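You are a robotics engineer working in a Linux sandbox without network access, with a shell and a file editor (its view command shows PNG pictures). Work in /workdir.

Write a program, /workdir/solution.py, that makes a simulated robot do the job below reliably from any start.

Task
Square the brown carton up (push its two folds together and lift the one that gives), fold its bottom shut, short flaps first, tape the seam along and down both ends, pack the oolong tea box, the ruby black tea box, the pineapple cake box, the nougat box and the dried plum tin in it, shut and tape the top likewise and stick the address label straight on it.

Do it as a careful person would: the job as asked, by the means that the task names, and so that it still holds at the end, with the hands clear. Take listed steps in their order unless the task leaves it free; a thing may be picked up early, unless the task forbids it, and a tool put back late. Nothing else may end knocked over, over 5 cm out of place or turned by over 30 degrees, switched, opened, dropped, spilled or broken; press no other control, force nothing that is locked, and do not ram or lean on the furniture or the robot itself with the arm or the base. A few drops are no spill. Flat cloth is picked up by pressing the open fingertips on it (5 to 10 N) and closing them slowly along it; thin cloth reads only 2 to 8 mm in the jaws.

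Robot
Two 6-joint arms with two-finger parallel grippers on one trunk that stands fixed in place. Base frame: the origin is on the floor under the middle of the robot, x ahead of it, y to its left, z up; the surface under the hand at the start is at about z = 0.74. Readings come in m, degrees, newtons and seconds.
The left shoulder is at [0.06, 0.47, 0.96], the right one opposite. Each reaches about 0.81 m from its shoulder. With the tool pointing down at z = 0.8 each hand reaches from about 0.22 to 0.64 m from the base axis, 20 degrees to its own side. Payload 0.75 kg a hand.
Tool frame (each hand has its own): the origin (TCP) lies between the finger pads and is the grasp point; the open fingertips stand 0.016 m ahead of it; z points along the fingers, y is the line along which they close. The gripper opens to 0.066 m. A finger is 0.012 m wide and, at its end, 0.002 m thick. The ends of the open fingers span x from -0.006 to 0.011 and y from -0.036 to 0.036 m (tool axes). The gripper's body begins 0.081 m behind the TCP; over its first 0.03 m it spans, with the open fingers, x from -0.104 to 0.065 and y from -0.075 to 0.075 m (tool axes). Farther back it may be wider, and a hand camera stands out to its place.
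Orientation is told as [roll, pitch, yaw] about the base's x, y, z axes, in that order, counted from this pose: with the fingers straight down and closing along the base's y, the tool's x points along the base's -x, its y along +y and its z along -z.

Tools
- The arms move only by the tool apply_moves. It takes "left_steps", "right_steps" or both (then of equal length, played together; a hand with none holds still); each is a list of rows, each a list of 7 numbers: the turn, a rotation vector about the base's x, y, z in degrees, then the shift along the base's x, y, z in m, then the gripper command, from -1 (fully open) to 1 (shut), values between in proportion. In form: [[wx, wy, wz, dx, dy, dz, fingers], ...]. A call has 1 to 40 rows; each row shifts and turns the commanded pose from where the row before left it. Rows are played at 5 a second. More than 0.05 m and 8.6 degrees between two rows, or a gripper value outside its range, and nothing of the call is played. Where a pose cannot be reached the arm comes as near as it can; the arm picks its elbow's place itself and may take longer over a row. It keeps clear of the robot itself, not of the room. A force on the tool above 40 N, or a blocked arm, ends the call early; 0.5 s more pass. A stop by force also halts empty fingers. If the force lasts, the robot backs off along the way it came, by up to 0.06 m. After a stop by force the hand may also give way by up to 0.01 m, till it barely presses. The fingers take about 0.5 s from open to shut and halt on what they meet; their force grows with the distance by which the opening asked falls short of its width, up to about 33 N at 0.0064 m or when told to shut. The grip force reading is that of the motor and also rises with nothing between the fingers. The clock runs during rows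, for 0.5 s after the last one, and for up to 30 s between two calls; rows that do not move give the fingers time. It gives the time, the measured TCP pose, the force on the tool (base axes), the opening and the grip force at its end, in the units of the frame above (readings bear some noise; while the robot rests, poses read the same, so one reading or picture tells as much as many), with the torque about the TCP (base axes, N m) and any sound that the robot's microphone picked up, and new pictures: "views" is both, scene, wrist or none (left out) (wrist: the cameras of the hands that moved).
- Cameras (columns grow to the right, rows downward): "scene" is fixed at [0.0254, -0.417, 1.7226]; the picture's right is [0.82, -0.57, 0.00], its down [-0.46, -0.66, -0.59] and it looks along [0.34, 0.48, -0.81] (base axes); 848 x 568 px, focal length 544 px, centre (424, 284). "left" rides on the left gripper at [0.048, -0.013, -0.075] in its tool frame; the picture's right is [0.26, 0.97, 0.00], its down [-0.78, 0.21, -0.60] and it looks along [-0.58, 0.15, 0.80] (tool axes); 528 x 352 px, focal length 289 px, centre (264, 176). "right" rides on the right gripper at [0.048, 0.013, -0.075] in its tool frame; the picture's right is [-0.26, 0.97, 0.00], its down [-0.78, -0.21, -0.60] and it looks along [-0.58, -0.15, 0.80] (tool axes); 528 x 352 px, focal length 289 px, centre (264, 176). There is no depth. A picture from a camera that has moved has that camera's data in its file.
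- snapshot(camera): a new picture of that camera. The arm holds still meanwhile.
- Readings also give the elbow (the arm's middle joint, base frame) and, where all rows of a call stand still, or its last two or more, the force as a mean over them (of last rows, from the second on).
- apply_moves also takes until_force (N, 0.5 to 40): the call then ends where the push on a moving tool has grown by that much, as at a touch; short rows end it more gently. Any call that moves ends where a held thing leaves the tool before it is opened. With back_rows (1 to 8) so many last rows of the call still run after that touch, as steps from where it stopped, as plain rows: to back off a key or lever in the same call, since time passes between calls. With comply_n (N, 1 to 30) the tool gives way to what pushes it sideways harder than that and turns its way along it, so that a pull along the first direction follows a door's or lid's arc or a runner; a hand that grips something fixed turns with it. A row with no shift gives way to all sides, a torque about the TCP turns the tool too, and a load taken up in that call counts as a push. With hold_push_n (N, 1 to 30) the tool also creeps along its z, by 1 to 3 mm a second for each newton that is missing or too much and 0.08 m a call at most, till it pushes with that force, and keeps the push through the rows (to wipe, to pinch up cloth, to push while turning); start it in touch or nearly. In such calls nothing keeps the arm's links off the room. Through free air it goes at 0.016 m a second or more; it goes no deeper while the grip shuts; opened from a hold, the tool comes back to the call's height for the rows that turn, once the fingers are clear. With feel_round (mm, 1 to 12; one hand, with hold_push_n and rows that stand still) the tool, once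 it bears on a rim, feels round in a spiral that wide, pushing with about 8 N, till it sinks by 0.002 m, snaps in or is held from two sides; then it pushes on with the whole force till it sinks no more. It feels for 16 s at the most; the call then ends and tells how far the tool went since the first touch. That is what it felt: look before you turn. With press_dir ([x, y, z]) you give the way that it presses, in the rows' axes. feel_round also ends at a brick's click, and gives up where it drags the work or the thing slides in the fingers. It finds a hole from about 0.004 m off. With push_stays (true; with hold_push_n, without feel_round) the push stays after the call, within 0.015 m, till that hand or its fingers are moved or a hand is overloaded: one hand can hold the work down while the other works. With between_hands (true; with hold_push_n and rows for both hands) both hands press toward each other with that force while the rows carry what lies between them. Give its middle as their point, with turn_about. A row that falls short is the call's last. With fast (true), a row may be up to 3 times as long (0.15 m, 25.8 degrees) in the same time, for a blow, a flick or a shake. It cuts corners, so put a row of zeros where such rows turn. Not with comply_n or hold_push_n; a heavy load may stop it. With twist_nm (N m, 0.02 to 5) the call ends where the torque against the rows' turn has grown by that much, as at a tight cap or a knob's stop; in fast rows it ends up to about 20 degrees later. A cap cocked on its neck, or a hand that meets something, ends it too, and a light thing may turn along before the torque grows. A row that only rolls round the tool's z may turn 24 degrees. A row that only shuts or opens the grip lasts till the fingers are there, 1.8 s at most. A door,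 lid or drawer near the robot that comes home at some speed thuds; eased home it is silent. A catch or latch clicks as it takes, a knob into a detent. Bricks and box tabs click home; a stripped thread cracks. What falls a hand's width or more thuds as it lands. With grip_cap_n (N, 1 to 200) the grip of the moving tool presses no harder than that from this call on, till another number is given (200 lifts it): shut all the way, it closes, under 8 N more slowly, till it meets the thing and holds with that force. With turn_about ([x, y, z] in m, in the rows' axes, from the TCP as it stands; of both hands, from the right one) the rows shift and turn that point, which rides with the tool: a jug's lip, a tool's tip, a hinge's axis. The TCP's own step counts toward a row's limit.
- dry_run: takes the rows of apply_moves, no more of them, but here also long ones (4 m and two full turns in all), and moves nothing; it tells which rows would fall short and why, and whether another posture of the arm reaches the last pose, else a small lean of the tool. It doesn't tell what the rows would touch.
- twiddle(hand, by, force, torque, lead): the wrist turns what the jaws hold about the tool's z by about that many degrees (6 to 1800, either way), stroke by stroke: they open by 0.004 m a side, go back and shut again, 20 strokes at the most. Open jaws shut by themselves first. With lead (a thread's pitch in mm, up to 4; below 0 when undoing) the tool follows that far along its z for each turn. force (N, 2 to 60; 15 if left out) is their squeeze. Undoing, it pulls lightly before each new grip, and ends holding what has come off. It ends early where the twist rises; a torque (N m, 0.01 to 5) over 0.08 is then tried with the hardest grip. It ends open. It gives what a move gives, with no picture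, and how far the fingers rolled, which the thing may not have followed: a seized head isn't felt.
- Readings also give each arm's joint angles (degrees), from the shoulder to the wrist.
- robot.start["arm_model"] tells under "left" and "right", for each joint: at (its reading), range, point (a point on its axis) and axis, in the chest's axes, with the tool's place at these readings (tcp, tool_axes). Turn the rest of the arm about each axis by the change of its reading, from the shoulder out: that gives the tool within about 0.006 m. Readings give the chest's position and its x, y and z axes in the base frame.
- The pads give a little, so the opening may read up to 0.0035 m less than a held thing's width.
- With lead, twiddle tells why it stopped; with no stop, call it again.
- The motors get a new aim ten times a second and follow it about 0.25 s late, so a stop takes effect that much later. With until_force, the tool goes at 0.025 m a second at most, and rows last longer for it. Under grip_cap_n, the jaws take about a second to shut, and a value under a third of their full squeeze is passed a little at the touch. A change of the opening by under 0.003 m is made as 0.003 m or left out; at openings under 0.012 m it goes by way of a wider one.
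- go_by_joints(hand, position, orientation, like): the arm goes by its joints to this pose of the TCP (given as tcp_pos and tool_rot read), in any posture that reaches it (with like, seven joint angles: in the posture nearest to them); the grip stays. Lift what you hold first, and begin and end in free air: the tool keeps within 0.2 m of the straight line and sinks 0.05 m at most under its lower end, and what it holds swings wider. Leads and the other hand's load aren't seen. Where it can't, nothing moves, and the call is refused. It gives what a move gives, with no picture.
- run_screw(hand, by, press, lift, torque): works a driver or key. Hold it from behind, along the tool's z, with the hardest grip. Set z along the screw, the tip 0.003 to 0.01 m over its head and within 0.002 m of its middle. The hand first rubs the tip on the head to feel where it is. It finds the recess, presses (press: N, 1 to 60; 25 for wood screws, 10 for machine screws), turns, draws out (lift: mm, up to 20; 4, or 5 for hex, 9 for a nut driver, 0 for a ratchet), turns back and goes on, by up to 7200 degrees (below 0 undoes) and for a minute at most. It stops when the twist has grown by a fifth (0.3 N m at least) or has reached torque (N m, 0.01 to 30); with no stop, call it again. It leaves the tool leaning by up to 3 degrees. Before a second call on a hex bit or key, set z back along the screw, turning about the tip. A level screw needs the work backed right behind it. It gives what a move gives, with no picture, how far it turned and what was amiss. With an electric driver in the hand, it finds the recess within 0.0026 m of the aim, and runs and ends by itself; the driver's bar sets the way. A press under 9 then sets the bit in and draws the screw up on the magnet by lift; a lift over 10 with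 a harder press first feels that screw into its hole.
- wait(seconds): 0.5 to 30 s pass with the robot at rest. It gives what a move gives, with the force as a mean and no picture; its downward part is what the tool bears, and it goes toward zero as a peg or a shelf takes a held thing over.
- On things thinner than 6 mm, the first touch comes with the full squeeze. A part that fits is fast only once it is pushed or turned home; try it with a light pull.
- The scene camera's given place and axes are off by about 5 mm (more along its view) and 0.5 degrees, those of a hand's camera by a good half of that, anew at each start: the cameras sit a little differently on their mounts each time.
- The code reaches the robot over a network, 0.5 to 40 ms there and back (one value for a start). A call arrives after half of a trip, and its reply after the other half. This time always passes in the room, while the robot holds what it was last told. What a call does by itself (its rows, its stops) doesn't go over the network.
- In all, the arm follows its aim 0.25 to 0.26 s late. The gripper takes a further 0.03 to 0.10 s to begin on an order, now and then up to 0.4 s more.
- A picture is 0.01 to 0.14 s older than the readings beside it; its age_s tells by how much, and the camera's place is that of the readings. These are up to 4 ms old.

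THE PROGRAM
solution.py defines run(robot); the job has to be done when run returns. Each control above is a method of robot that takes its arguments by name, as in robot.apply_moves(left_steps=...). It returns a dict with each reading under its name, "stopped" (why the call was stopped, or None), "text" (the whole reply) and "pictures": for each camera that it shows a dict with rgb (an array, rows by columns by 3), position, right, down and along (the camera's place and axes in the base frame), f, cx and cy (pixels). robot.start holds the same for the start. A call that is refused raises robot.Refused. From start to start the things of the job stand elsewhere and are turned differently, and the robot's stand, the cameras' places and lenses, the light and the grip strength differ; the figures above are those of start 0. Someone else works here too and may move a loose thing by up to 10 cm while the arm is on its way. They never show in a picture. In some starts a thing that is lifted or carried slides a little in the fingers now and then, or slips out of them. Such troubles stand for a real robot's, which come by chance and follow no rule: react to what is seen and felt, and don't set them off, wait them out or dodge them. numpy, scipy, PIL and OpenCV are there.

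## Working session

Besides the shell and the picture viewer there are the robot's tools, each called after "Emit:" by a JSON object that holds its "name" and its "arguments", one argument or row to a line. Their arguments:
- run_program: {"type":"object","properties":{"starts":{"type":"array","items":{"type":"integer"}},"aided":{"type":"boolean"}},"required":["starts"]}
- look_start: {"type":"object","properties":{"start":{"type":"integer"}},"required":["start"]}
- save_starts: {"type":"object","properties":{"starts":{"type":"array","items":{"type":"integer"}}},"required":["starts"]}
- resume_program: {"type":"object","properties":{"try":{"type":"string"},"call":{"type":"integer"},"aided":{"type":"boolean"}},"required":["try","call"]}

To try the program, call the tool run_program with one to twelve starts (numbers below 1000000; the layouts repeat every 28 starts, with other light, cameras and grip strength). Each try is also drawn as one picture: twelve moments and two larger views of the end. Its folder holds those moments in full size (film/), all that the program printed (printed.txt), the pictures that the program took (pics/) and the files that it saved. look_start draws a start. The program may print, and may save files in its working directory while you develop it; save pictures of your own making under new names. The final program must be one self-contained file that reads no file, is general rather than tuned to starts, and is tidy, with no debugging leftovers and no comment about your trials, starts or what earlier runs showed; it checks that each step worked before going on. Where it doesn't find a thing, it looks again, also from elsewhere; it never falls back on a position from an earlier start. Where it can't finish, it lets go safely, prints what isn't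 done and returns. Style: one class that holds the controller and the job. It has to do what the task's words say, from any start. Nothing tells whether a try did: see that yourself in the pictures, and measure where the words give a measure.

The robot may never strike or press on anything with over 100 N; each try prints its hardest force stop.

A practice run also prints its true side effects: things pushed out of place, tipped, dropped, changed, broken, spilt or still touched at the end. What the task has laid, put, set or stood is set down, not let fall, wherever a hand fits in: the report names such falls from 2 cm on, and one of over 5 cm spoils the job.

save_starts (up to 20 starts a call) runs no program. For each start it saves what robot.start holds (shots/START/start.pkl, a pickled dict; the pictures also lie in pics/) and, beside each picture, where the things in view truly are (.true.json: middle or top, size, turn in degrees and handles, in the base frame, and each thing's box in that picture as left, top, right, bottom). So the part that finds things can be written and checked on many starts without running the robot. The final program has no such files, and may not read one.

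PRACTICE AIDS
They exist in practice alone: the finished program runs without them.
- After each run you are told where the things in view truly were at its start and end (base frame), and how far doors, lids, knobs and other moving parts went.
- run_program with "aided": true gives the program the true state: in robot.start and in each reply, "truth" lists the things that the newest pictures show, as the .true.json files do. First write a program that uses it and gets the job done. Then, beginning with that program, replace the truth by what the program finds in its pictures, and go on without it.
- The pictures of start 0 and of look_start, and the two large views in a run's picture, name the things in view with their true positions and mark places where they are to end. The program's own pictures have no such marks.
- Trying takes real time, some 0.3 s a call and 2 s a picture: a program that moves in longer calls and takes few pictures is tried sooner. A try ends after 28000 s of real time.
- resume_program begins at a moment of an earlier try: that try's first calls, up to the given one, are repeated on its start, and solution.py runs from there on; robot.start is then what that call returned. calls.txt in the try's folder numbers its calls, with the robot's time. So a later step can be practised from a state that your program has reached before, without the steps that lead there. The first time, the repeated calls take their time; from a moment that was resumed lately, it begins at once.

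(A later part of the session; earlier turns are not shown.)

```bash
cd /workdir; ls; ls runs | tail -15; wc -l src/*.py dev/*.py; cat build.sh; cat solution.py
```

```text
build.sh
crop.py
dev
last.sh
mont.py
pics
runs
shots
show.sh
solution.py
src
start0
v
066_start0
067_start0
068_start0
069_start0
070_start0
071_start0
072_start0
073_start0
074_start0
075_start0
076_start0
077_start0
078_start0
079_start0
080_start0
   218 src/a_head.py
    97 src/b_vision.py
   156 src/b_wfit.py
   238 src/c_ctl.py
   175 src/d_square.py
   235 src/e_fold.py
    53 src/f_pack.py
  1172 dev/built.py
    11 dev/cal.py
    28 dev/colors.py
   108 dev/dev.py
    20 dev/draw.py
    15 dev/drv_main.py
    50 dev/errfit.py
    41 dev/fake.py
    14 dev/grip_view.py
   223 dev/lib.py
    18 dev/rect.py
    61 dev/run.py
    79 dev/sfm.py
    62 dev/sim.py
   166 dev/steps.py
    21 dev/t_turn.py
    39 dev/tour.py
     7 dev/truth.py
     7 dev/vf.py
  3314 total
#!/bin/bash
cd /workdir; cat $(ls src/*.py | sort) > dev/built.py
import sys; sys.path.insert(0,'/workdir/dev')
from run import *
def run(robot):
    place=Job.folding_place
    def tape(b):
        if not hasattr(b,'gun_home'): b.gun_home=placed(.630,-.266,3,.769)
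        b.tape()
    def ends(b):
        if FAKE: return
        for h in HANDS:
            t=apply(b.box,(0,SIDE[h]*END,b.top()-.02))
            b.travel(**{h:[b.watching(h,t,.25,38)]});b.pic(h)
        b.park(*HANDS)
    drive(robot,[('ready',Job.get_ready),('opened',Job.open_out),('stood',Job.stand_up),('square',lambda b:b.overbend(143,place(b))),
      ('short',Job.fold_short_flaps),('folded',Job.fold_long_flaps),('taped',tape),('ends',ends)],dict(taped=2))
```

```bash
cd /workdir; cat src/a_head.py; cat src/c_ctl.py
```

```text
"""Erects a flat carton, tapes its bottom, packs it, tapes its top and labels it."""
import itertools
import re

import cv2
import numpy as np
from scipy import sparse
from scipy.optimize import least_squares
from scipy.spatial.transform import Rotation

HANDS = ("left", "right")
SIDE = {"left": 1, "right": -1}
X, Y, Z = np.eye(3)
TABLE = 0.74

# Arm: link lengths, joint ranges, and the lag of its soft joints (degrees).
UPPER_ARM = np.array([0.06, 0.0, 0.3])
FOREARM = 0.3
HAND = 0.1998
STRETCH = 0.597
LOW = np.array([-175.0, -104, 2, -175, -105, -175])
HIGH = np.array([175.0, 70, 178, 175, 126, 175])
FRICTION = np.array([0.22, 0.43, 0.50, 0.32, 0.25, 0.27])
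FRICTION_PER_NM = np.array([0, 0.085, 0, 0, 0, 0])
SAG_PER_NM = np.array([0, 0.17, 0.09, 0.53, 0.47, 0])
YIELD_PER_NM = np.array([0.36, 0.36, 0.36, 0.8, 0.8, 0.8])
OPEN = 0.066

# Postures of the left arm (mirrored for the right one) that show each joint's error to its camera.
SURVEY = np.array([(15, -30, 145, -105, 45, -95), (-50, 5, 60, -20, 85, -70), (25, 15, 115, -75, 110, -5),
                   (-55, -35, 145, 35, 25, -30), (20, 5, 140, -90, 105, 40), (-55, 5, 65, 30, 105, 55),
                   (25, 10, 110, -60, 90, 85), (-55, 0, 50, 30, 85, 145), (-50, -40, 140, 95, 45, 40),
                   (-45, 15, 55, -10, 80, -80)], float)
# How far the cameras' mounts (left, right, scene: degrees, m) and the joints' zeros (degrees) may be off.
SPREAD = np.r_[np.repeat([0.25, 0.003, 0.25, 0.003, 0.5, 0.006], 3), [1.2, 0.4, 0.5, 2.5, 1.5, 1.8] * 2]
REST = np.array([-5, -25, 115, 0, 90, -5], float)

# Carton: half its inner length and width, its card, and the heights of its walls and flaps.
HALF_LENGTH, HALF_WIDTH, CARD, WALL, FLAP, LEG = 0.11, 0.075, 0.0035, 0.101, 0.075, 0.0755
FLAT = 2.0
END = HALF_LENGTH + CARD

# Tape gun, in its own frame: where its handle is held, and its nose on the table. Its roller's radius.
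GRIP, NOSE, ROLLER = np.array([-0.2246, 0.0323, 0]), np.array([0.008, 0, -0.029]), 0.012
# How far it can tilt between the jaws (degrees), and how deep the roller is aimed into the card beyond that.
PLAY, PRESS = 6.5, 0.016

# Hue range, saturation range and least brightness.
COLOURS = {"card": ((20, 43), (0.24, 0.7), 0.14), "red": ((-12, 13), (0.4, 1), 0.14), "pink": ((-45, 2), (0.15, 0.5), 0.3),
           "green": ((95, 175), (0.29, 1), 0.12), "yellow": ((39, 62), (0.4, 1), 0.2), "blue": ((200, 245), (0.27, 1), 0.14),
           "amber": ((13, 43), (0.2, 1), 0.14), "white": ((0, 360), (0, 0.09), 0.58), "table": ((80, 185), (0.085, 0.28), 0.4)}


class Trouble(Exception):
    """A step did not work out."""


def vec(*values):
    return np.array(values, float)


def unit(v):
    v = np.asarray(v, float)
    return v / np.linalg.norm(v, axis=-1, keepdims=True)


def sin(degrees):
    return np.sin(np.radians(degrees))


def cos(degrees):
    return np.cos(np.radians(degrees))


def wrap(degrees, period=360):
    return (degrees + period / 2) % period - period / 2


def pose(position=(0, 0, 0), axes=None):
    T = np.eye(4)
    T[:3, 3] = position
    if axes is not None:
        T[:3, :3] = axes
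    return T


def shift(x=0.0, y=0.0, z=0.0):
    return pose((x, y, z))


def turn(axis, degrees):
    x, y, z = axis
    K = np.array([[0, -z, y], [z, 0, -x], [-y, x, 0]])
    return pose(axes=np.eye(3) + sin(degrees) * K + (1 - cos(degrees)) * K @ K)


def turn_about(point, axis, degrees):
    return pose(point) @ turn(axis, degrees) @ pose(-np.asarray(point))


def inverse(T):
    return pose(-T[:3, :3].T @ T[:3, 3], T[:3, :3].T)


def apply(T, points):
    return np.asarray(points, float) @ T[:3, :3].T + T[:3, 3]


def yaw_of(T):
    return np.degrees(np.arctan2(T[1, 0], T[0, 0]))


def difference(A, B):
    """Turn (rotation vector, degrees) and shift that lead from pose A to pose B."""
    rotation = Rotation.from_matrix(B[:3, :3] @ A[:3, :3].T).as_rotvec(degrees=True)
    return np.r_[rotation, B[:3, 3] - A[:3, 3]]


def advanced(A, step):
    return pose(A[:3, 3] + step[3:], Rotation.from_rotvec(step[:3], degrees=True).as_matrix() @ A[:3, :3])


def tool(point, along, camera, depth=0.0):
    """Hand pose with the fingers pointing `along`, the camera's side toward `camera`,
    and the point `depth` ahead of the TCP at `point`."""
    z = unit(along)
    y = unit(np.cross(z, camera))
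    return pose(np.asarray(point) - depth * z, np.column_stack([np.cross(y, z), y, z]))


def tip(point, along, camera, press=None):
    """Hand pose with the fingers' end at `point`, or with its leading edge there when moving along `press`."""
    T = tool(point, along, camera, 0.016) @ shift(x=-0.0025)
    return T if press is None else pose(-0.0085 * abs(T[:3, 0] @ press) * press) @ T


def bearing(azimuth, pitch):
    """The direction at this azimuth, pitched down."""
    return vec(cos(azimuth) * cos(pitch), sin(azimuth) * cos(pitch), -sin(pitch))


DOWN = tool((0, 0, 0), -Z, -X)


def links(hand, q):
    """TCP pose, and each joint's axis and a point on it."""
    shoulder = shift(0.06, 0.47 * SIDE[hand], 0.96) @ turn(Z, q[0])
    elbow = shoulder @ turn(Y, q[1]) @ pose(UPPER_ARM) @ turn(Y, q[2])
    wrist = elbow @ shift(z=FOREARM) @ turn(Z, q[3])
    tcp = wrist @ turn(Y, q[4]) @ turn(Z, q[5]) @ shift(z=HAND)
    axes = np.array([Z, shoulder[:3, 1], shoulder[:3, 1], elbow[:3, 2], wrist[:3, 1], tcp[:3, 2]])
    return tcp, axes, np.array([T[:3, 3] for T in (shoulder, shoulder, elbow, wrist, wrist, wrist)])


def forward(hand, q):
    return links(hand, q)[0]


def postures(hand, T):
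    """The two wrist postures for a TCP pose, and how much nearer it is than full stretch."""
    w = T[:3, 3] - HAND * T[:3, 2] - (0.06, 0.47 * SIDE[hand], 0.96)
    upper = np.linalg.norm(UPPER_ARM)
    crank = np.degrees(np.arctan2(UPPER_ARM[0], UPPER_ARM[2]))
    bend = np.degrees(np.arccos(np.clip((w @ w - upper ** 2 - FOREARM ** 2) / (2 * upper * FOREARM), -1, 1)))
    lift = np.degrees(np.arctan2(np.hypot(w[0], w[1]), w[2])
                      - np.arctan2(FOREARM * sin(bend), upper + FOREARM * cos(bend)))
    arm = [np.degrees(np.arctan2(w[1], w[0])), lift - crank, bend + crank]
    M = inverse(turn(Z, arm[0]) @ turn(Y, lift + bend)) @ T
    a, b, c = np.degrees([np.arctan2(M[1, 2], M[0, 2]), np.arccos(np.clip(M[2, 2], -1, 1)),
                          np.arctan2(M[2, 1], -M[2, 0])])
    return [vec(*arm, a, b, c), vec(*arm, wrap(a + 180), -b, wrap(c + 180))], STRETCH - np.linalg.norm(w)


def follow(hand, q, path):
    """Joint angles along closely spaced poses, and the least room that the joints keep (degrees)."""
    angles, room = [], 90.0
    for T in path:
        options, slack = postures(hand, T)
        q = min((q + wrap(o - q) for o in options), key=lambda o: np.abs(o - q).sum())
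        room = min(room, (q - LOW).min(), (HIGH - q).min(), slack * 1000)
        angles.append(q)
    return angles, room


def subdivide(start, goals, step=0.02, angle=5.0):
    path = []
    for goal in goals:
        d = difference(start, goal)
        n = int(max(np.linalg.norm(d[:3]) / angle, np.linalg.norm(d[3:]) / step)) + 1
        path += [advanced(start, d * k / n) for k in range(1, n + 1)]
        start = goal
    return path


def room_along(hand, q, path):
    """The least room along a path from the angles q. A straight wrist counts as a limit, too."""
    angles, room = follow(hand, q, subdivide(forward(hand, q), path))
    return min(room, np.abs(np.array(angles)[:, 4]).min() - 6)


def best_posture(hand, path):
    """The posture at the path's first pose that keeps the most room along the path, and that room."""
    return max(((q, room_along(hand, q, path)) for q in postures(hand, path[0])[0]), key=lambda pair: pair[1])


def easiest(hand, options, path_for):
    """The first of the options whose path leaves the arm ample room, or else the one that leaves the most."""
    return max(options, key=lambda option: min(best_posture(hand, path_for(option))[1], 12))


def gravity_torques(hand, q):
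    tcp, axes, points = links(hand, q)
    masses = [(1, (points[1] + points[2]) / 2, 0.8), (2, (points[2] + points[3]) / 2, 0.8),
              (4, apply(tcp, (0, 0, -0.16)), 0.4), (5, apply(tcp, (-0.012, 0, -0.105)), 0.6)]
    return sum((np.cross(at - points, -9.8 * kg * Z) * axes).sum(1) * (np.arange(6) <= last)
               for last, at, kg in masses)


class Job:
    """The controller and the job. Poses are true ones; the joints' zero errors are taken out here."""

    def __init__(self, robot):
        self.robot = robot
        self.reading = robot.start
        self.zero = {hand: np.zeros(6) for hand in HANDS}
        self.trim = {hand: np.zeros(6) for hand in HANDS}
        self.heading = {hand: np.zeros(6) for hand in HANDS}
        self.opening = {hand: OPEN for hand in HANDS}
        self.sent = {hand: self.read_pose(hand) for hand in HANDS}
        self.plan = {hand: self.joints(hand) for hand in HANDS}
        self.mount, self.heard = {}, []

    # ------------------------------------------------------------------ motion

    def call(self, name, **arguments):
        reply = getattr(self.robot, name)(**arguments)
        if "time_s" in reply:
            self.reading = reply
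            self.heard += re.findall(r"\w+", "".join(re.findall(r"heard:(.*)", reply["text"])))
        return reply

    @staticmethod
    def joint_signs(hand):
        return vec(-1, 1, 1, -1, 1, -1) if hand == "left" else np.ones(6)

    def read_pose(self, hand):
        rotation = Rotation.from_euler("xyz", self.reading[hand + "_tool_rot"], degrees=True)
        return pose(self.reading[hand + "_tcp_pos"], rotation.as_matrix() @ DOWN[:3, :3])

    def joints(self, hand):
        rough = np.delete(self.reading[hand + "_joint angles"], 2) * self.joint_signs(hand)
        fine = follow(hand, rough, [self.read_pose(hand)])[0][0]
        return (fine if np.abs(fine - rough).max() < 1 else rough) + self.zero[hand]

    def where(self, hand):
        return forward(hand, self.joints(hand))

    def aim(self, hand):
        return forward(hand, self.plan[hand])

    def width(self, hand):
        return self.reading[hand + "_gripper_width"]

    def command(self, hand, q, previous):
        """The pose to ask for so that the soft, rubbing joints come to rest at the angles q."""
        moving = np.abs(q - previous) > 0.01
        self.heading[hand] = np.where(moving, np.sign(q - previous), self.heading[hand])
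        torque = gravity_torques(hand, q)
        lead = self.heading[hand] * (FRICTION + FRICTION_PER_NM * np.abs(torque)) - SAG_PER_NM * torque
        return forward(hand, q - self.zero[hand] + lead + self.trim[hand])

    def pressing(self, hand, T, force):
        """The pose to go to so that the fingers' end, held back at T, presses with this force."""
        q = follow(hand, self.plan[hand], subdivide(self.aim(hand), [T]))[0][-1]
        _, axes, points = links(hand, q)
        return forward(hand, q + YIELD_PER_NM * (np.cross(axes, apply(T, 0.016 * Z) - points) @ force))

    def move(self, left=None, right=None, speed=0.12, spin=30.0, dwell=0, **options):
        """Takes the hands through their poses in step."""
        goals = {hand: [g] if isinstance(g, np.ndarray) else list(g)
                 for hand, g in zip(HANDS, (left, right)) if g is not None}
        paths = {hand: [self.aim(hand)] for hand in goals}
        for leg in range(max(map(len, goals.values()))):
            starts = {hand: path[-1] for hand, path in paths.items()}
            steps = {hand: difference(starts[hand], g[min(leg, len(g) - 1)]) for hand, g in goals.items()}
            seconds = max(max(np.linalg.norm(s[:3]) / spin, np.linalg.norm(s[3:]) / speed) for s in steps.values())
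            n = int(5 * seconds) + 1
            for hand, path in paths.items():
                path += [advanced(starts[hand], steps[hand] * k / n) for k in range(1, n + 1)]
        angles = {}
        for hand, path in paths.items():
            angles[hand], room = follow(hand, self.plan[hand], path[1:])
            if room < -3:
                raise Trouble(f"the {hand} hand cannot reach")
            angles[hand] += angles[hand][-1:] * dwell
        self.play(angles, **options)

    def play(self, angles, **options):
        """Plays joint angles as rows, splitting what is too long for one row."""
        marks = {hand: [(self.sent[hand], self.plan[hand])] for hand in angles}
        for row in zip(*angles.values()):
            row = {hand: (marks[hand][-1][1], q) for hand, q in zip(angles, row)}
            for part in np.linspace(0, 1, 2 + int(max(np.abs(b - a).max() for a, b in row.values()) / 12))[1:]:
                ends = {hand: a + part * (b - a) for hand, (a, b) in row.items()}
                starts = {hand: marks[hand][-1] for hand in row}
                steps = {hand: difference(starts[hand][0], self.command(hand, q, starts[hand][1]))
                         for hand, q in ends.items()}
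                n = 1 + int(max(max(np.linalg.norm(s[:3]) / 8.4, np.linalg.norm(s[3:]) / 0.049) for s in steps.values()))
                for hand, q in ends.items():
                    marks[hand] += [(advanced(starts[hand][0], steps[hand] * k / n), q) for k in range(1, n + 1)]
        for first in range(0, len(next(iter(marks.values()))) - 1, 40):
            parts = {hand: m[first:first + 41] for hand, m in marks.items()}
            rows = {hand + "_steps": [[*difference(a[0], b[0]).tolist(), 1 - 2 * self.opening[hand] / OPEN]
                                      for a, b in zip(part, part[1:])] for hand, part in parts.items()}
            reply = self.call("apply_moves", **rows, **options)
            short = [hand for hand in parts if f"{hand} hand out of reach" in reply["text"]]
            for hand, part in parts.items():
                self.sent[hand], self.plan[hand] = part[-1]
                if reply["stopped"] or hand in short or np.abs(self.joints(hand) - self.plan[hand]).max() > 40:
                    self.rejoin(hand, [mark[0] for mark in part], reply["stopped"] or "")
            if reply["stopped"] or short:
                raise Trouble(reply["stopped"] or f"the {short[0]} hand is out of reach")

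    def rejoin(self, hand, commands, why):
        """After a call that ended early, takes up the pose that the robot now holds as its command."""
        self.plan[hand] = self.joints(hand)
        self.sent[hand] = self.read_pose(hand)
        row = re.search(r"row (\d+)", why)
        if row and "row's line" in why:
            last = min(int(row.group(1)), len(commands) - 1)
            line = subdivide(commands[max(last - 3, 0)], commands[max(last - 2, 1):last + 1], 0.0005)
            self.sent[hand] = min(line, key=lambda T: np.linalg.norm(T[:3, 3] - self.sent[hand][:3, 3]))

    def settle(self, *hands, at=(0, 0, 0), within=0.002):
        """Trims the commands until this point of hands in free air rests where it is meant to."""
        for _ in range(3):
            off = [hand for hand in hands if np.linalg.norm(apply(self.where(hand), at) - apply(self.aim(hand), at)) > within]
            if not off:
                return
            for hand in off:
                error = np.clip(self.plan[hand] - self.joints(hand), -2, 2)
                lagging = (error * self.heading[hand] >= 0) | (np.abs(error) < 0.1)
                self.trim[hand] = self.trim[hand] + np.where(lagging, error, 0.5 * error)
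                self.heading[hand] = np.where(lagging, self.heading[hand], np.sign(error))
            self.play({hand: [self.plan[hand]] for hand in off})

    def jaws(self, left=None, right=None, **options):
        openings = {hand: o for hand, o in zip(HANDS, (left, right)) if o is not None}
        self.opening.update(openings)
        self.play({hand: [self.plan[hand]] * 3 for hand in openings}, **options)

    def swing(self, hand, q):
        """Goes by the joints to the angles q."""
        self.trim[hand] = np.zeros(6)
        goal = self.command(hand, q, self.plan[hand])
        euler = Rotation.from_matrix(goal[:3, :3] @ DOWN[:3, :3].T).as_euler("xyz", degrees=True)
        self.call("go_by_joints", hand=hand, position=goal[:3, 3].tolist(), orientation=euler.tolist(),
                  like=np.insert(q * self.joint_signs(hand), 2, 0).tolist())
        self.sent[hand], self.plan[hand] = goal, q

    def glide(self, left=None, right=None, **options):
        """Takes the arms evenly to these joint angles (the right arm's are given as the left one's mirror image)."""
        goals = {hand: q * (1 if hand == "left" else self.joint_signs("left"))
                 for hand, q in zip(HANDS, (left, right)) if q is not None}
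        n = 2 + int(max(np.abs(q - self.plan[hand]).max() for hand, q in goals.items()) / 8)
        self.play({hand: [*np.linspace(self.plan[hand], q, n)[1:], q, q] for hand, q in goals.items()}, **options)

    def travel(self, left=None, right=None):
        """Takes the hands through free air to their paths' first poses, in postures that suit the rest."""
        straight = {}
        for hand, path in zip(HANDS, (left, right)):
            if path is not None:
                q, most = best_posture(hand, path)
                if room_along(hand, self.plan[hand], path) > min(6, most - 1):
                    straight[hand] = path[0]
                else:
                    self.swing(hand, q)
        if straight:
            self.move(**straight, speed=0.2, spin=38)

    def park(self, *hands):
        self.travel(**{hand: [forward(hand, REST * self.joint_signs(hand) * self.joint_signs("left"))] for hand in hands})

    # ------------------------------------------------------------------ seeing

    def view(self, camera):
        picture = self.call("snapshot", camera=camera)["pictures"][camera]
        if camera not in self.mount:
            carrier = self.read_pose(camera) if camera in HANDS else pose()
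            self.mount[camera] = inverse(carrier) @ camera_pose(picture)
        view = dict(camera=camera, rgb=picture["rgb"], f=picture["f"], pose=self.mount[camera],
                    centre=vec(picture["cx"], picture["cy"]) - 0.5)
        if camera in HANDS:
            view.update(joints=self.joints(camera), pose=self.where(camera) @ self.mount[camera])
        return view

    def survey(self):
        self.glide(REST, REST)
        views = []
        for k in range(len(SURVEY)):
            self.glide(SURVEY[k], SURVEY[k ^ 1])
            views += [self.view(hand) for hand in HANDS]
        self.glide(REST, REST)
        return views + [self.view("scene")]

    def calibrate(self, views):
        """Finds the joints' zero errors and the cameras' true places from pictures of the room."""
        def unpack(errors):
            parts = errors.reshape(5, 6)
            return (dict(zip(HANDS, parts[3:])),
                    {name: advanced(self.mount[name], e) for name, e in zip((*HANDS, "scene"), parts)})

        def cameras(errors):
            zero, mount = unpack(errors)
            return [forward(v["camera"], v["joints"] + zero[v["camera"]]) @ mount[v["camera"]]
                    if "joints" in v else mount["scene"] for v in views]

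        errors, covariance = bundle(views, cameras, SPREAD)
        for view, T in zip(views, cameras(errors)):
            view["pose"] = T
        self.zero, self.mount = unpack(errors)
        for hand in HANDS:
            self.plan[hand] = self.plan[hand] + self.zero[hand]

    def watching(self, hand, target, distance, pitch, swerve=0):
        """A pose from which the hand's camera sees the target clear of the fingers."""
        azimuth = np.degrees(np.arctan2(target[1] - 0.47 * SIDE[hand], target[0] - 0.06)) + swerve
        along, right = bearing(azimuth, pitch - 10), bearing(azimuth + 90, 0)
        camera = pose(target - distance * bearing(azimuth, pitch), np.column_stack([right, np.cross(along, right), along]))
        return camera @ inverse(self.mount[hand])

    def looks(self, target, hands=HANDS, distance=0.45):
        """Yields more and more views of the target, from ever new places."""
        views = []
        for pitch, swerve, more in ((54, 0, 0), (64, 25, -0.03), (48, -25, 0.03)):
            poses = {}
            for hand, back in itertools.product(hands, (2, 1, 0)):
                path = [self.watching(hand, target, distance + more + 0.03 * back, pitch - 7 * back, swerve * SIDE[hand])]
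                if best_posture(hand, path)[1] > 3:
                    poses[hand] = path
            if poses:
                self.opening.update(dict.fromkeys(poses, OPEN))
                self.travel(**poses)
                self.jaws(**dict.fromkeys(poses, OPEN))
            views = views + [self.view(camera) for camera in (*poses, "scene")]
            yield views

    def locate(self, name, looks, colours, shape, guess, spread, within=0.003, least=0.5):
        """Fits the shape to views, taking further ones until it fits well and its first values are certain."""
        for views in looks:
            for widen in (1, 2.5):
                values, share, doubt = fit(views, colours, shape, guess, widen * np.array(spread))
                if share > least and doubt[:2].max() < within:
                    return values
        raise Trouble(f"the {name} is not to be seen")
```

```bash
cd /workdir; cat src/e_fold.py; cat src/f_pack.py
```

```text
    # ------------------------------------------------------------------ the job: folding the flaps

    def holding(self, x=0.0, height=0.0, azimuth=-90):
        """The left hand's pose with a fingertip on each long flap."""
        return self.box @ tip((x, 0.06, self.top() + height), bearing(azimuth, 28), -Z)

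    def wedging(self, x=0.0, y=0.0, z=0.0):
        """The left hand's pose, or so far from it, with a fingertip on the right short flap and a finger's back on the left one."""
        return self.box @ shift(0.04 + x, y - 0.017, self.top() - 0.032 + z) @ turn(Y, -12) @ tip((0, 0, 0), bearing(-90, 65), -X)

    def fold_short_flaps(self):
        """Folds both short flaps in at once. The left hand stays on them."""
        def short(hand, inward, height, lean):
            point = (0, SIDE[hand] * (HALF_LENGTH - inward), self.top() + height)
            return self.box @ tip(point, bearing(-90 * SIDE[hand], 90 - lean), -X)

        sweep = [(-0.085, 0.114, 45), (-0.085, 0.014, 45), (-0.045, 0.026, 45), (-0.01, 0.046, 30), (0.03, 0.046, 22),
                 (0.04, 0.019, 22), (0.04, -0.018, 22), (0.036, -0.046, 22)]
        paths = {hand: [short(hand, *stop) for stop in sweep] for hand in HANDS}
        self.opening.update(left=0, right=0)
        self.travel(**paths)
        self.move(**{hand: paths[hand][1] for hand in HANDS})
        self.settle(*HANDS)
        self.move(**{hand: paths[hand][2:] for hand in HANDS}, speed=0.06, dwell=5)
        self.move([short("left", 0.04, -0.006, 22), short("left", 0.04, 0.054, 15)],
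                  [short("right", 0.04, -0.018, 30), short("right", 0.04, -0.018, 48)])
        self.opening["left"] = OPEN
        self.move(left=self.wedging(y=0.015, z=0.075))
        self.move(left=[self.wedging(y=0.015, z=0.03), self.wedging()], speed=0.05)
        self.move(right=[short("right", 0, 0.024, 50), short("right", -0.04, 0.064, 50)])

    def bending(self, hand, angle, out=0.0, down=0.0):
        """The pose that pinches a long flap from its end: the back one for the left hand, the front one for the right."""
        side = SIDE[hand]
        hinge = self.box @ shift(x=side * (HALF_WIDTH + CARD / 2), z=self.top() - 0.0025 - down) @ turn(Y, -side * angle)
        return hinge @ tool((0, side * (0.096 + out), 0.056), bearing(-90 * side, 17), side * Z)

    def bend_flap(self, hand, start, end):
        path = [self.bending(hand, start, 0.06), self.bending(hand, start)]
        path += [self.bending(hand, angle, down=0.003) for angle in np.linspace(start, end, 9)]
        self.opening[hand] = 0.045
        self.travel(**{hand: path + [self.bending(hand, 76)]})
        self.move(**{hand: path[1]}, speed=0.08)
        self.jaws(**{hand: 0}, grip_cap_n=200)
        if not 0.0008 < self.width(hand) < 0.012:
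            raise Trouble("the fingers missed a long flap")
        self.move(**{hand: path[2:]}, speed=0.05, dwell=3)

    def fold_long_flaps(self):
        """Bends the long flaps in with a pinch, as the light carton would slide off a push. The left hand stays on them."""
        def pushing(angle, y=0.0):
            x, z = apply(turn(Y, -angle), (0.006, 0, 0.051))[::2]
            return self.box @ shift(y=y) @ inverse(self.box) @ self.holding(HALF_WIDTH + 0.025 + x, z - 0.0025, -105)

        self.bend_flap("right", self.flaps[0], 36)
        self.move(left=[self.wedging(0.015, 0.005, 0.03), self.wedging(0.01, 0.04, 0.12), self.wedging(0.01, 0.16, 0.12)])
        self.move(right=[self.bending("right", angle, down=0.003) for angle in (60, 76)], speed=0.05)
        self.bend_flap("left", self.flaps[2], 78)
        self.move(left=[self.bending("left", angle) for angle in (58, 38)], speed=0.06)
        self.jaws(left=0.04)
        self.move(left=[self.bending("left", 30, 0.06), pushing(10, 0.09), pushing(10)])
        self.move(left=[*map(pushing, (28, 45, 60)), self.holding(0, 0.022), self.holding(0, 0.016)], speed=0.05)
        self.jaws(right=0.008)
        self.move(right=self.bending("right", 78, 0.07), speed=0.06)
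        self.move(self.holding(0, -0.008), shift(0, -0.03, 0.08) @ self.bending("right", 45, 0.07), speed=0.08)
        self.flaps = np.full(4, 90.0)
        self.see_carton(self.looks(vec(*self.box[:2, 3], self.top() - 0.03), ["right"]))
        if min(self.flaps[0], self.flaps[2]) < 75:
            raise Trouble("the flaps did not fold shut")

    # ------------------------------------------------------------------ the job: taping

    def in_hand(self, swivel=None, play=0.0):
        """The gun's pose in the right hand. It swivels between the pads, and tilts by the jaws' play."""
        swivel = self.swivel if swivel is None else swivel
        return turn(Y, -swivel - 90) @ turn(Z, play) @ pose(-GRIP - self.slid)

    def see_gun_in_hand(self):
        """Shows the gun to the cameras, beside the carton, and finds how it sits in the fingers."""
        def shape(p):
            return gun(self.where("right") @ turn(Y, -p[0] - 90) @ turn(Z, p[1]) @ pose(-GRIP - (p[2], 0, p[3])))

        def looks():
            for y, slope in ((-0.21, 45), (-0.19, 35), (-0.23, 55)):
                self.move(right=self.rolling(y, 0.06, slope), dwell=2)
                yield [self.view(camera) for camera in (*HANDS, "scene")]

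        if self.width("right") < 0.012:
            raise Trouble("the tape gun has slipped out")
        found = self.locate("tape gun in the hand", looks(), ["red", "amber"], shape,
                            (self.swivel, 0, *self.slid[::2]), (7, 3, 0.012, 0.005), within=2, least=0.28)
        self.swivel, self.slid = found[0], vec(found[2], 0, found[3])

    def leaning(self, rest, bank, swivel, height=0.0):
        """The right hand's pose while the gun is raised from its resting pose about its nose; bank 90 is flat."""
        return shift(z=height) @ rest @ turn_about(NOSE, Y, 90 - bank) @ inverse(self.in_hand(swivel))

    def take_gun(self):
        """Grips the lying gun's handle and lets the gun swivel under its weight until it hangs ahead of the fingers."""
        self.slid, rest = np.zeros(3), self.gun_home
        rest = self.see_gun(self.looks(apply(rest, (-0.16, 0.04, 0)), ["right"], 0.33), rest)
        self.opening["right"] = OPEN
        self.travel(right=[self.leaning(rest, 90, 90, 0.1), self.leaning(rest, 32, -3)])
        for _ in range(3):
            self.move(right=self.leaning(rest, 90, 90, 0.06))
            self.settle("right")
            seen, before = self.see_gun(iter([[self.view("right"), self.view("scene")]]), rest), rest
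            rest = seen
            if np.linalg.norm(apply(seen, GRIP) - apply(before, GRIP)) < 0.01:
                break
        self.move(right=self.leaning(rest, 90, 90), speed=0.05)
        self.jaws(right=0, grip_cap_n=200)
        if not 0.012 < self.width("right") < 0.028:
            raise Trouble("the fingers missed the tape gun")
        self.move(right=[self.leaning(rest, bank, 1.6 * bank - 54) for bank in (75, 60, 45, 32)], speed=0.08)
        self.move(right=self.leaning(rest, 32, -3, 0.12))
        hanging, tilt = self.aim("right"), 20
        self.swivel, self.slid = -29, vec(-0.02, 0, -0.012)
        for _ in range(3):
            self.move(right=hanging @ turn(Y, -tilt), spin=20)
            self.see_gun_in_hand()
            if self.swivel < -25:
                break
            tilt += self.swivel + 30

    def put_gun_back(self):
        self.slid[2] = 0
        self.move(right=self.leaning(self.gun_home, 15, self.swivel, 0.08))
        self.move(right=[self.leaning(self.gun_home, 15 + 75 * k, self.swivel + (80 - self.swivel) * k, 0.002)
                         for k in np.linspace(0, 1, 6)], speed=0.07)
        self.jaws(right=OPEN)
        self.move(right=shift(z=0.1) @ self.aim("right"), speed=0.08)

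    def rolling(self, y, height, slope, play=0.0, box=None):
        """The right hand's pose with the roller's axis there over the seam, and the gun's nose sloping down to the left."""
        axes = np.column_stack([bearing(90, slope), bearing(90, slope - 90), X])
        return ((self.box if box is None else box) @ pose((0, y, self.top() + height), axes)
                @ inverse(self.in_hand(play=play)))

    def roll(self, *stops, speed=0.04):
        """Takes the roller through these stops, and steers it back over the seam at each."""
        for stop in stops:
            self.move(right=self.rolling(*stop, box=self.box @ shift(x=self.steer)), speed=speed, spin=12)
            self.steer -= 0.7 * (inverse(self.box) @ self.where("right") @ self.in_hand())[0, 3] - 0.7 * self.aside
            self.steer = np.clip(self.steer, self.aside - 0.015, self.aside + 0.015)

    def hover(self, *stops):
        """Takes the roller through free air, and lines it up at the last stop."""
        self.steer, self.heard = self.aside, []
        self.move(right=[self.rolling(*stop, box=self.box @ shift(x=self.steer)) for stop in stops])
        self.settle("right", at=self.in_hand()[:3, 3], within=0.003)

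    def tack(self):
        """Joins the long flaps with a short strip, so that the left hand is free. The tape rips as it goes down."""
        for self.aside in (-0.003, -0.012, 0.006, -0.02, 0.014):
            self.hover((0, 0.04, 48))
            self.roll(*[(y, ROLLER - PRESS, 48, PLAY) for y in (0.005, -0.025, -0.085)])
            self.move(right=[self.rolling(-0.1, 0.035, 48), self.rolling(-0.21, 0.06, 45)], speed=0.06)
            if self.heard.count("rip") > 2:
                self.move(left=shift(z=0.07) @ self.aim("left"), speed=0.05)
                return
        raise Trouble("the tape does not take on the seam")

    def behind(self, gap, height=-0.05, box=None):
        """The left hand's pose with both open fingertips at the carton's left end."""
        return (self.box if box is None else box) @ tip((0, END + gap, self.top() + height), bearing(-90, 35), -Z)

    def push_box(self, place):
        """Pushes the shut carton to the right."""
        self.opening["left"] = OPEN
        self.move([self.behind(0.03, 0.05), self.behind(0.025)], self.rolling(-0.21, 0.06, 45, box=place))
        self.move(left=[self.behind(0.006), self.behind(0.004, box=place)], speed=0.05)
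        self.box = place
        self.move(left=[self.behind(0.025), self.behind(0.04, 0.06)])
        self.see_carton(self.looks(vec(*place[:2, 3], self.top() - 0.03), ["left"]), 6)
        self.see_gun_in_hand()

    def steadying(self, height):
        return self.box @ tip((-0.048, 0.06, self.top() + height), bearing(-35, 35), -Z) @ turn(Z, 45) @ shift(y=0.011)

    def strip(self, place):
        """Rolls tape up the left end and along the seam, brings the carton to place, rolls down the right end and cuts."""
        wall, deck = END + ROLLER - 0.011, ROLLER - PRESS
        self.opening["left"] = 0.02
        self.travel(left=[self.steadying(0.05), self.steadying(0)])
        self.move(left=self.steadying(-0.013), speed=0.03)
        self.hover((0, 0.06, 45), (END + 0.04, 0.05, 45), (END + 0.04, 0, 50), (END + 0.038, -0.042, 70))
        self.roll((wall, -0.042, 78, PLAY), (wall, -0.005, 70, PLAY), (wall + 0.004, 0.007, 60, PLAY),
                  (END - 0.008, deck + 0.007, 50, PLAY), speed=0.02)
        self.roll((0.06, deck, 46, PLAY), (0, deck, 42, PLAY), (-0.07, deck + 0.003, 32, PLAY))
        self.roll((-END - 0.014, deck + 0.005, 27, PLAY), (-END - 0.028, 0, 27), speed=0.02)
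        self.opening["left"] = OPEN
        self.move(left=[self.steadying(0.05), self.behind(0.04, 0.05), self.behind(0.025)])
        self.move(left=self.behind(0.006), speed=0.04)
        self.roll((-wall - 0.002, -0.016, 27, -PLAY), speed=0.02)
        self.box = place
        self.move(self.behind(0.006), self.rolling(-wall - 0.002, -0.016, 27, -PLAY, place @ shift(x=self.steer)), speed=0.05)
        self.roll(*[(-wall - 0.002, height, 27, -PLAY) for height in (0.002, -0.025, -0.05)], speed=0.02)
        self.roll((-wall - 0.002, -0.05, 58, -PLAY), (-END - 0.03, -0.045, 45, -PLAY))
        self.move([self.behind(0.025), self.behind(0.04, 0.06)],
                  [self.rolling(-END - 0.05, -0.03, 40), self.rolling(-0.21, 0.06, 45)], speed=0.08)

    def taped(self, views):
        """The shares of the left end's first 36 mm, of the seam, and of the right end's on which the views show tape."""
        down, along = np.arange(0.006, 0.037, 0.005), np.linspace(-0.104, 0.104, 27)
        shares = []
        for normal, line in ((Y, END * Y - down[:, None] * Z), (Z, along[:, None] * Y), (-Y, -END * Y - down[:, None] * Z)):
            points = apply(self.box @ shift(z=self.top()), line[:, None] + vec(-0.012, 0.012, -0.045, 0.045)[:, None] * X)
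            seen = np.zeros(len(line), bool)
            for view in views:
                if unit(view["pose"][:3, 3] - points[0, 0]) @ self.box[:3, :3] @ normal > 0.15:
                    depth = sample(hsv_of(view)[1] * (evidence(view, ["amber"]) > 0), project(view, points)[0])
                    seen |= (depth[:, :2].min(1) - depth[:, 2:].max(1) > 0.08) & (depth[:, 2:].max(1) > 0.2)
            shares.append(seen.mean())
        return shares

    def taping_place(self):
        def box(y):
            return placed(self.edge + 0.1, y, 0)

        return box(easiest("right", np.arange(-0.04, -0.17, -0.01),
                           lambda y: [self.rolling(END, -0.042, 78, PLAY, box(y)), self.rolling(END + 0.04, 0.05, 45, 0, box(y))]))

    def tape(self):
        home = self.folding_place()
        self.take_gun()
        self.tack()
        for self.aside in (-0.004, -0.011, 0.003):
            self.push_box(self.taping_place())
            self.strip(home)
            views = next(self.looks(apply(self.box, (0, 0.05, self.top())), ["left"], 0.36))
            self.see_carton(iter([views]), 6)
            if min(self.taped(views)) > 0.8:
                return self.put_gun_back()
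        raise Trouble("the tape does not cover the seam and both ends")

    # ------------------------------------------------------------------ the job: packing

    @staticmethod
    def clamping(hand, middle, angle, gap):
        """The pose with one fingertip at an end of the carton, which is turned by the angle about its long axis."""
        side = SIDE[hand]
        T = turn(Z, 42 * side) @ tip((0, 0, 0), -side * Y, Z)
        return middle @ turn(Y, 50 + angle) @ shift(y=side * (END + gap)) @ pose(0.012 * T[:3, 1] * np.sign(T[1, 1] * side)) @ T

    def quarter_turn(self, before, after, place):
        """Turns the carton between two fingertips, which are so high above the table before and after."""
        step = difference(self.box, place)
        stops = [(self.box @ shift(z=TABLE + before), 0, gap) for gap in (0.02, -0.01)]
        stops += [(advanced(self.box, step * angle / 90) @ shift(z=TABLE + 0.155), angle, -0.01) for angle in range(0, 91, 10)]
        stops += [(place @ shift(z=TABLE + after - 0.002), 90, gap) for gap in (-0.01, 0.02)]
        paths = {hand: [self.clamping(hand, *stop) for stop in stops] for hand in HANDS}
        if self.opening["left"] == self.opening["right"] == 0.02:
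            self.move(**{hand: [self.clamping(hand, self.box @ shift(z=TABLE + 0.11), angle, 0.025) for angle in range(90, -1, -15)]
                         for hand in HANDS})
        else:
            self.opening.update(left=0.02, right=0.02)
            self.travel(**{hand: [self.clamping(hand, stops[2][0] @ shift(z=0.035), 0, 0.04), *paths[hand]] for hand in HANDS})
        self.move(**{hand: paths[hand][0] for hand in HANDS})
        self.settle(*HANDS)
        self.move(**{hand: paths[hand][1] for hand in HANDS}, speed=0.03)
        self.move(**{hand: paths[hand][2:-1] for hand in HANDS}, speed=0.06, spin=25)
        self.move(**{hand: paths[hand][-1] for hand in HANDS}, speed=0.05)
        self.box = place

    def turn_over(self, place):
        self.quarter_turn(0.108, 0.0785, self.box)
        self.quarter_turn(0.0785, 0.0705, place)
        self.move(**{hand: self.clamping(hand, place @ shift(z=TABLE + 0.23), 90, 0.04) for hand in HANDS})
        self.legs, self.flaps = False, np.zeros(4)
        self.see_carton(loose=20)

    def spread_flaps(self):
        """Bends the top flaps outward, out of the hand's way."""
        sweep = [(0.03, 0.12), (0.03, 0.058), (-0.02, 0.05), (-0.045, 0.025), (-0.052, -0.012), (-0.055, 0.04), (-0.055, 0.12)]
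        for across, half, opening, pitch in ((Y, HALF_LENGTH, OPEN, 62), (X, HALF_WIDTH, 0, 45)):
            paths = {hand: [self.box @ tip(SIDE[hand] * (half - inward) * across + (self.top() + height) * Z,
                                           bearing(-90 * SIDE[hand], pitch), -Z) for inward, height in sweep] for hand in HANDS}
            self.opening.update(left=opening, right=opening)
            self.travel(**paths)
            self.move(**{hand: paths[hand][1:5] for hand in HANDS}, speed=0.06, dwell=8)
            self.move(**{hand: paths[hand][5:] for hand in HANDS})
        self.move(**{hand: shift(y=0.15 * SIDE[hand]) @ self.aim(hand) for hand in HANDS})
        self.flaps = np.full(4, -55.0)
        self.see_carton(loose=20)

    def packing_place(self):
        return placed(self.edge + 0.09, np.clip(0.06, self.lane - 0.07, self.lane + 0.04), 0)
```

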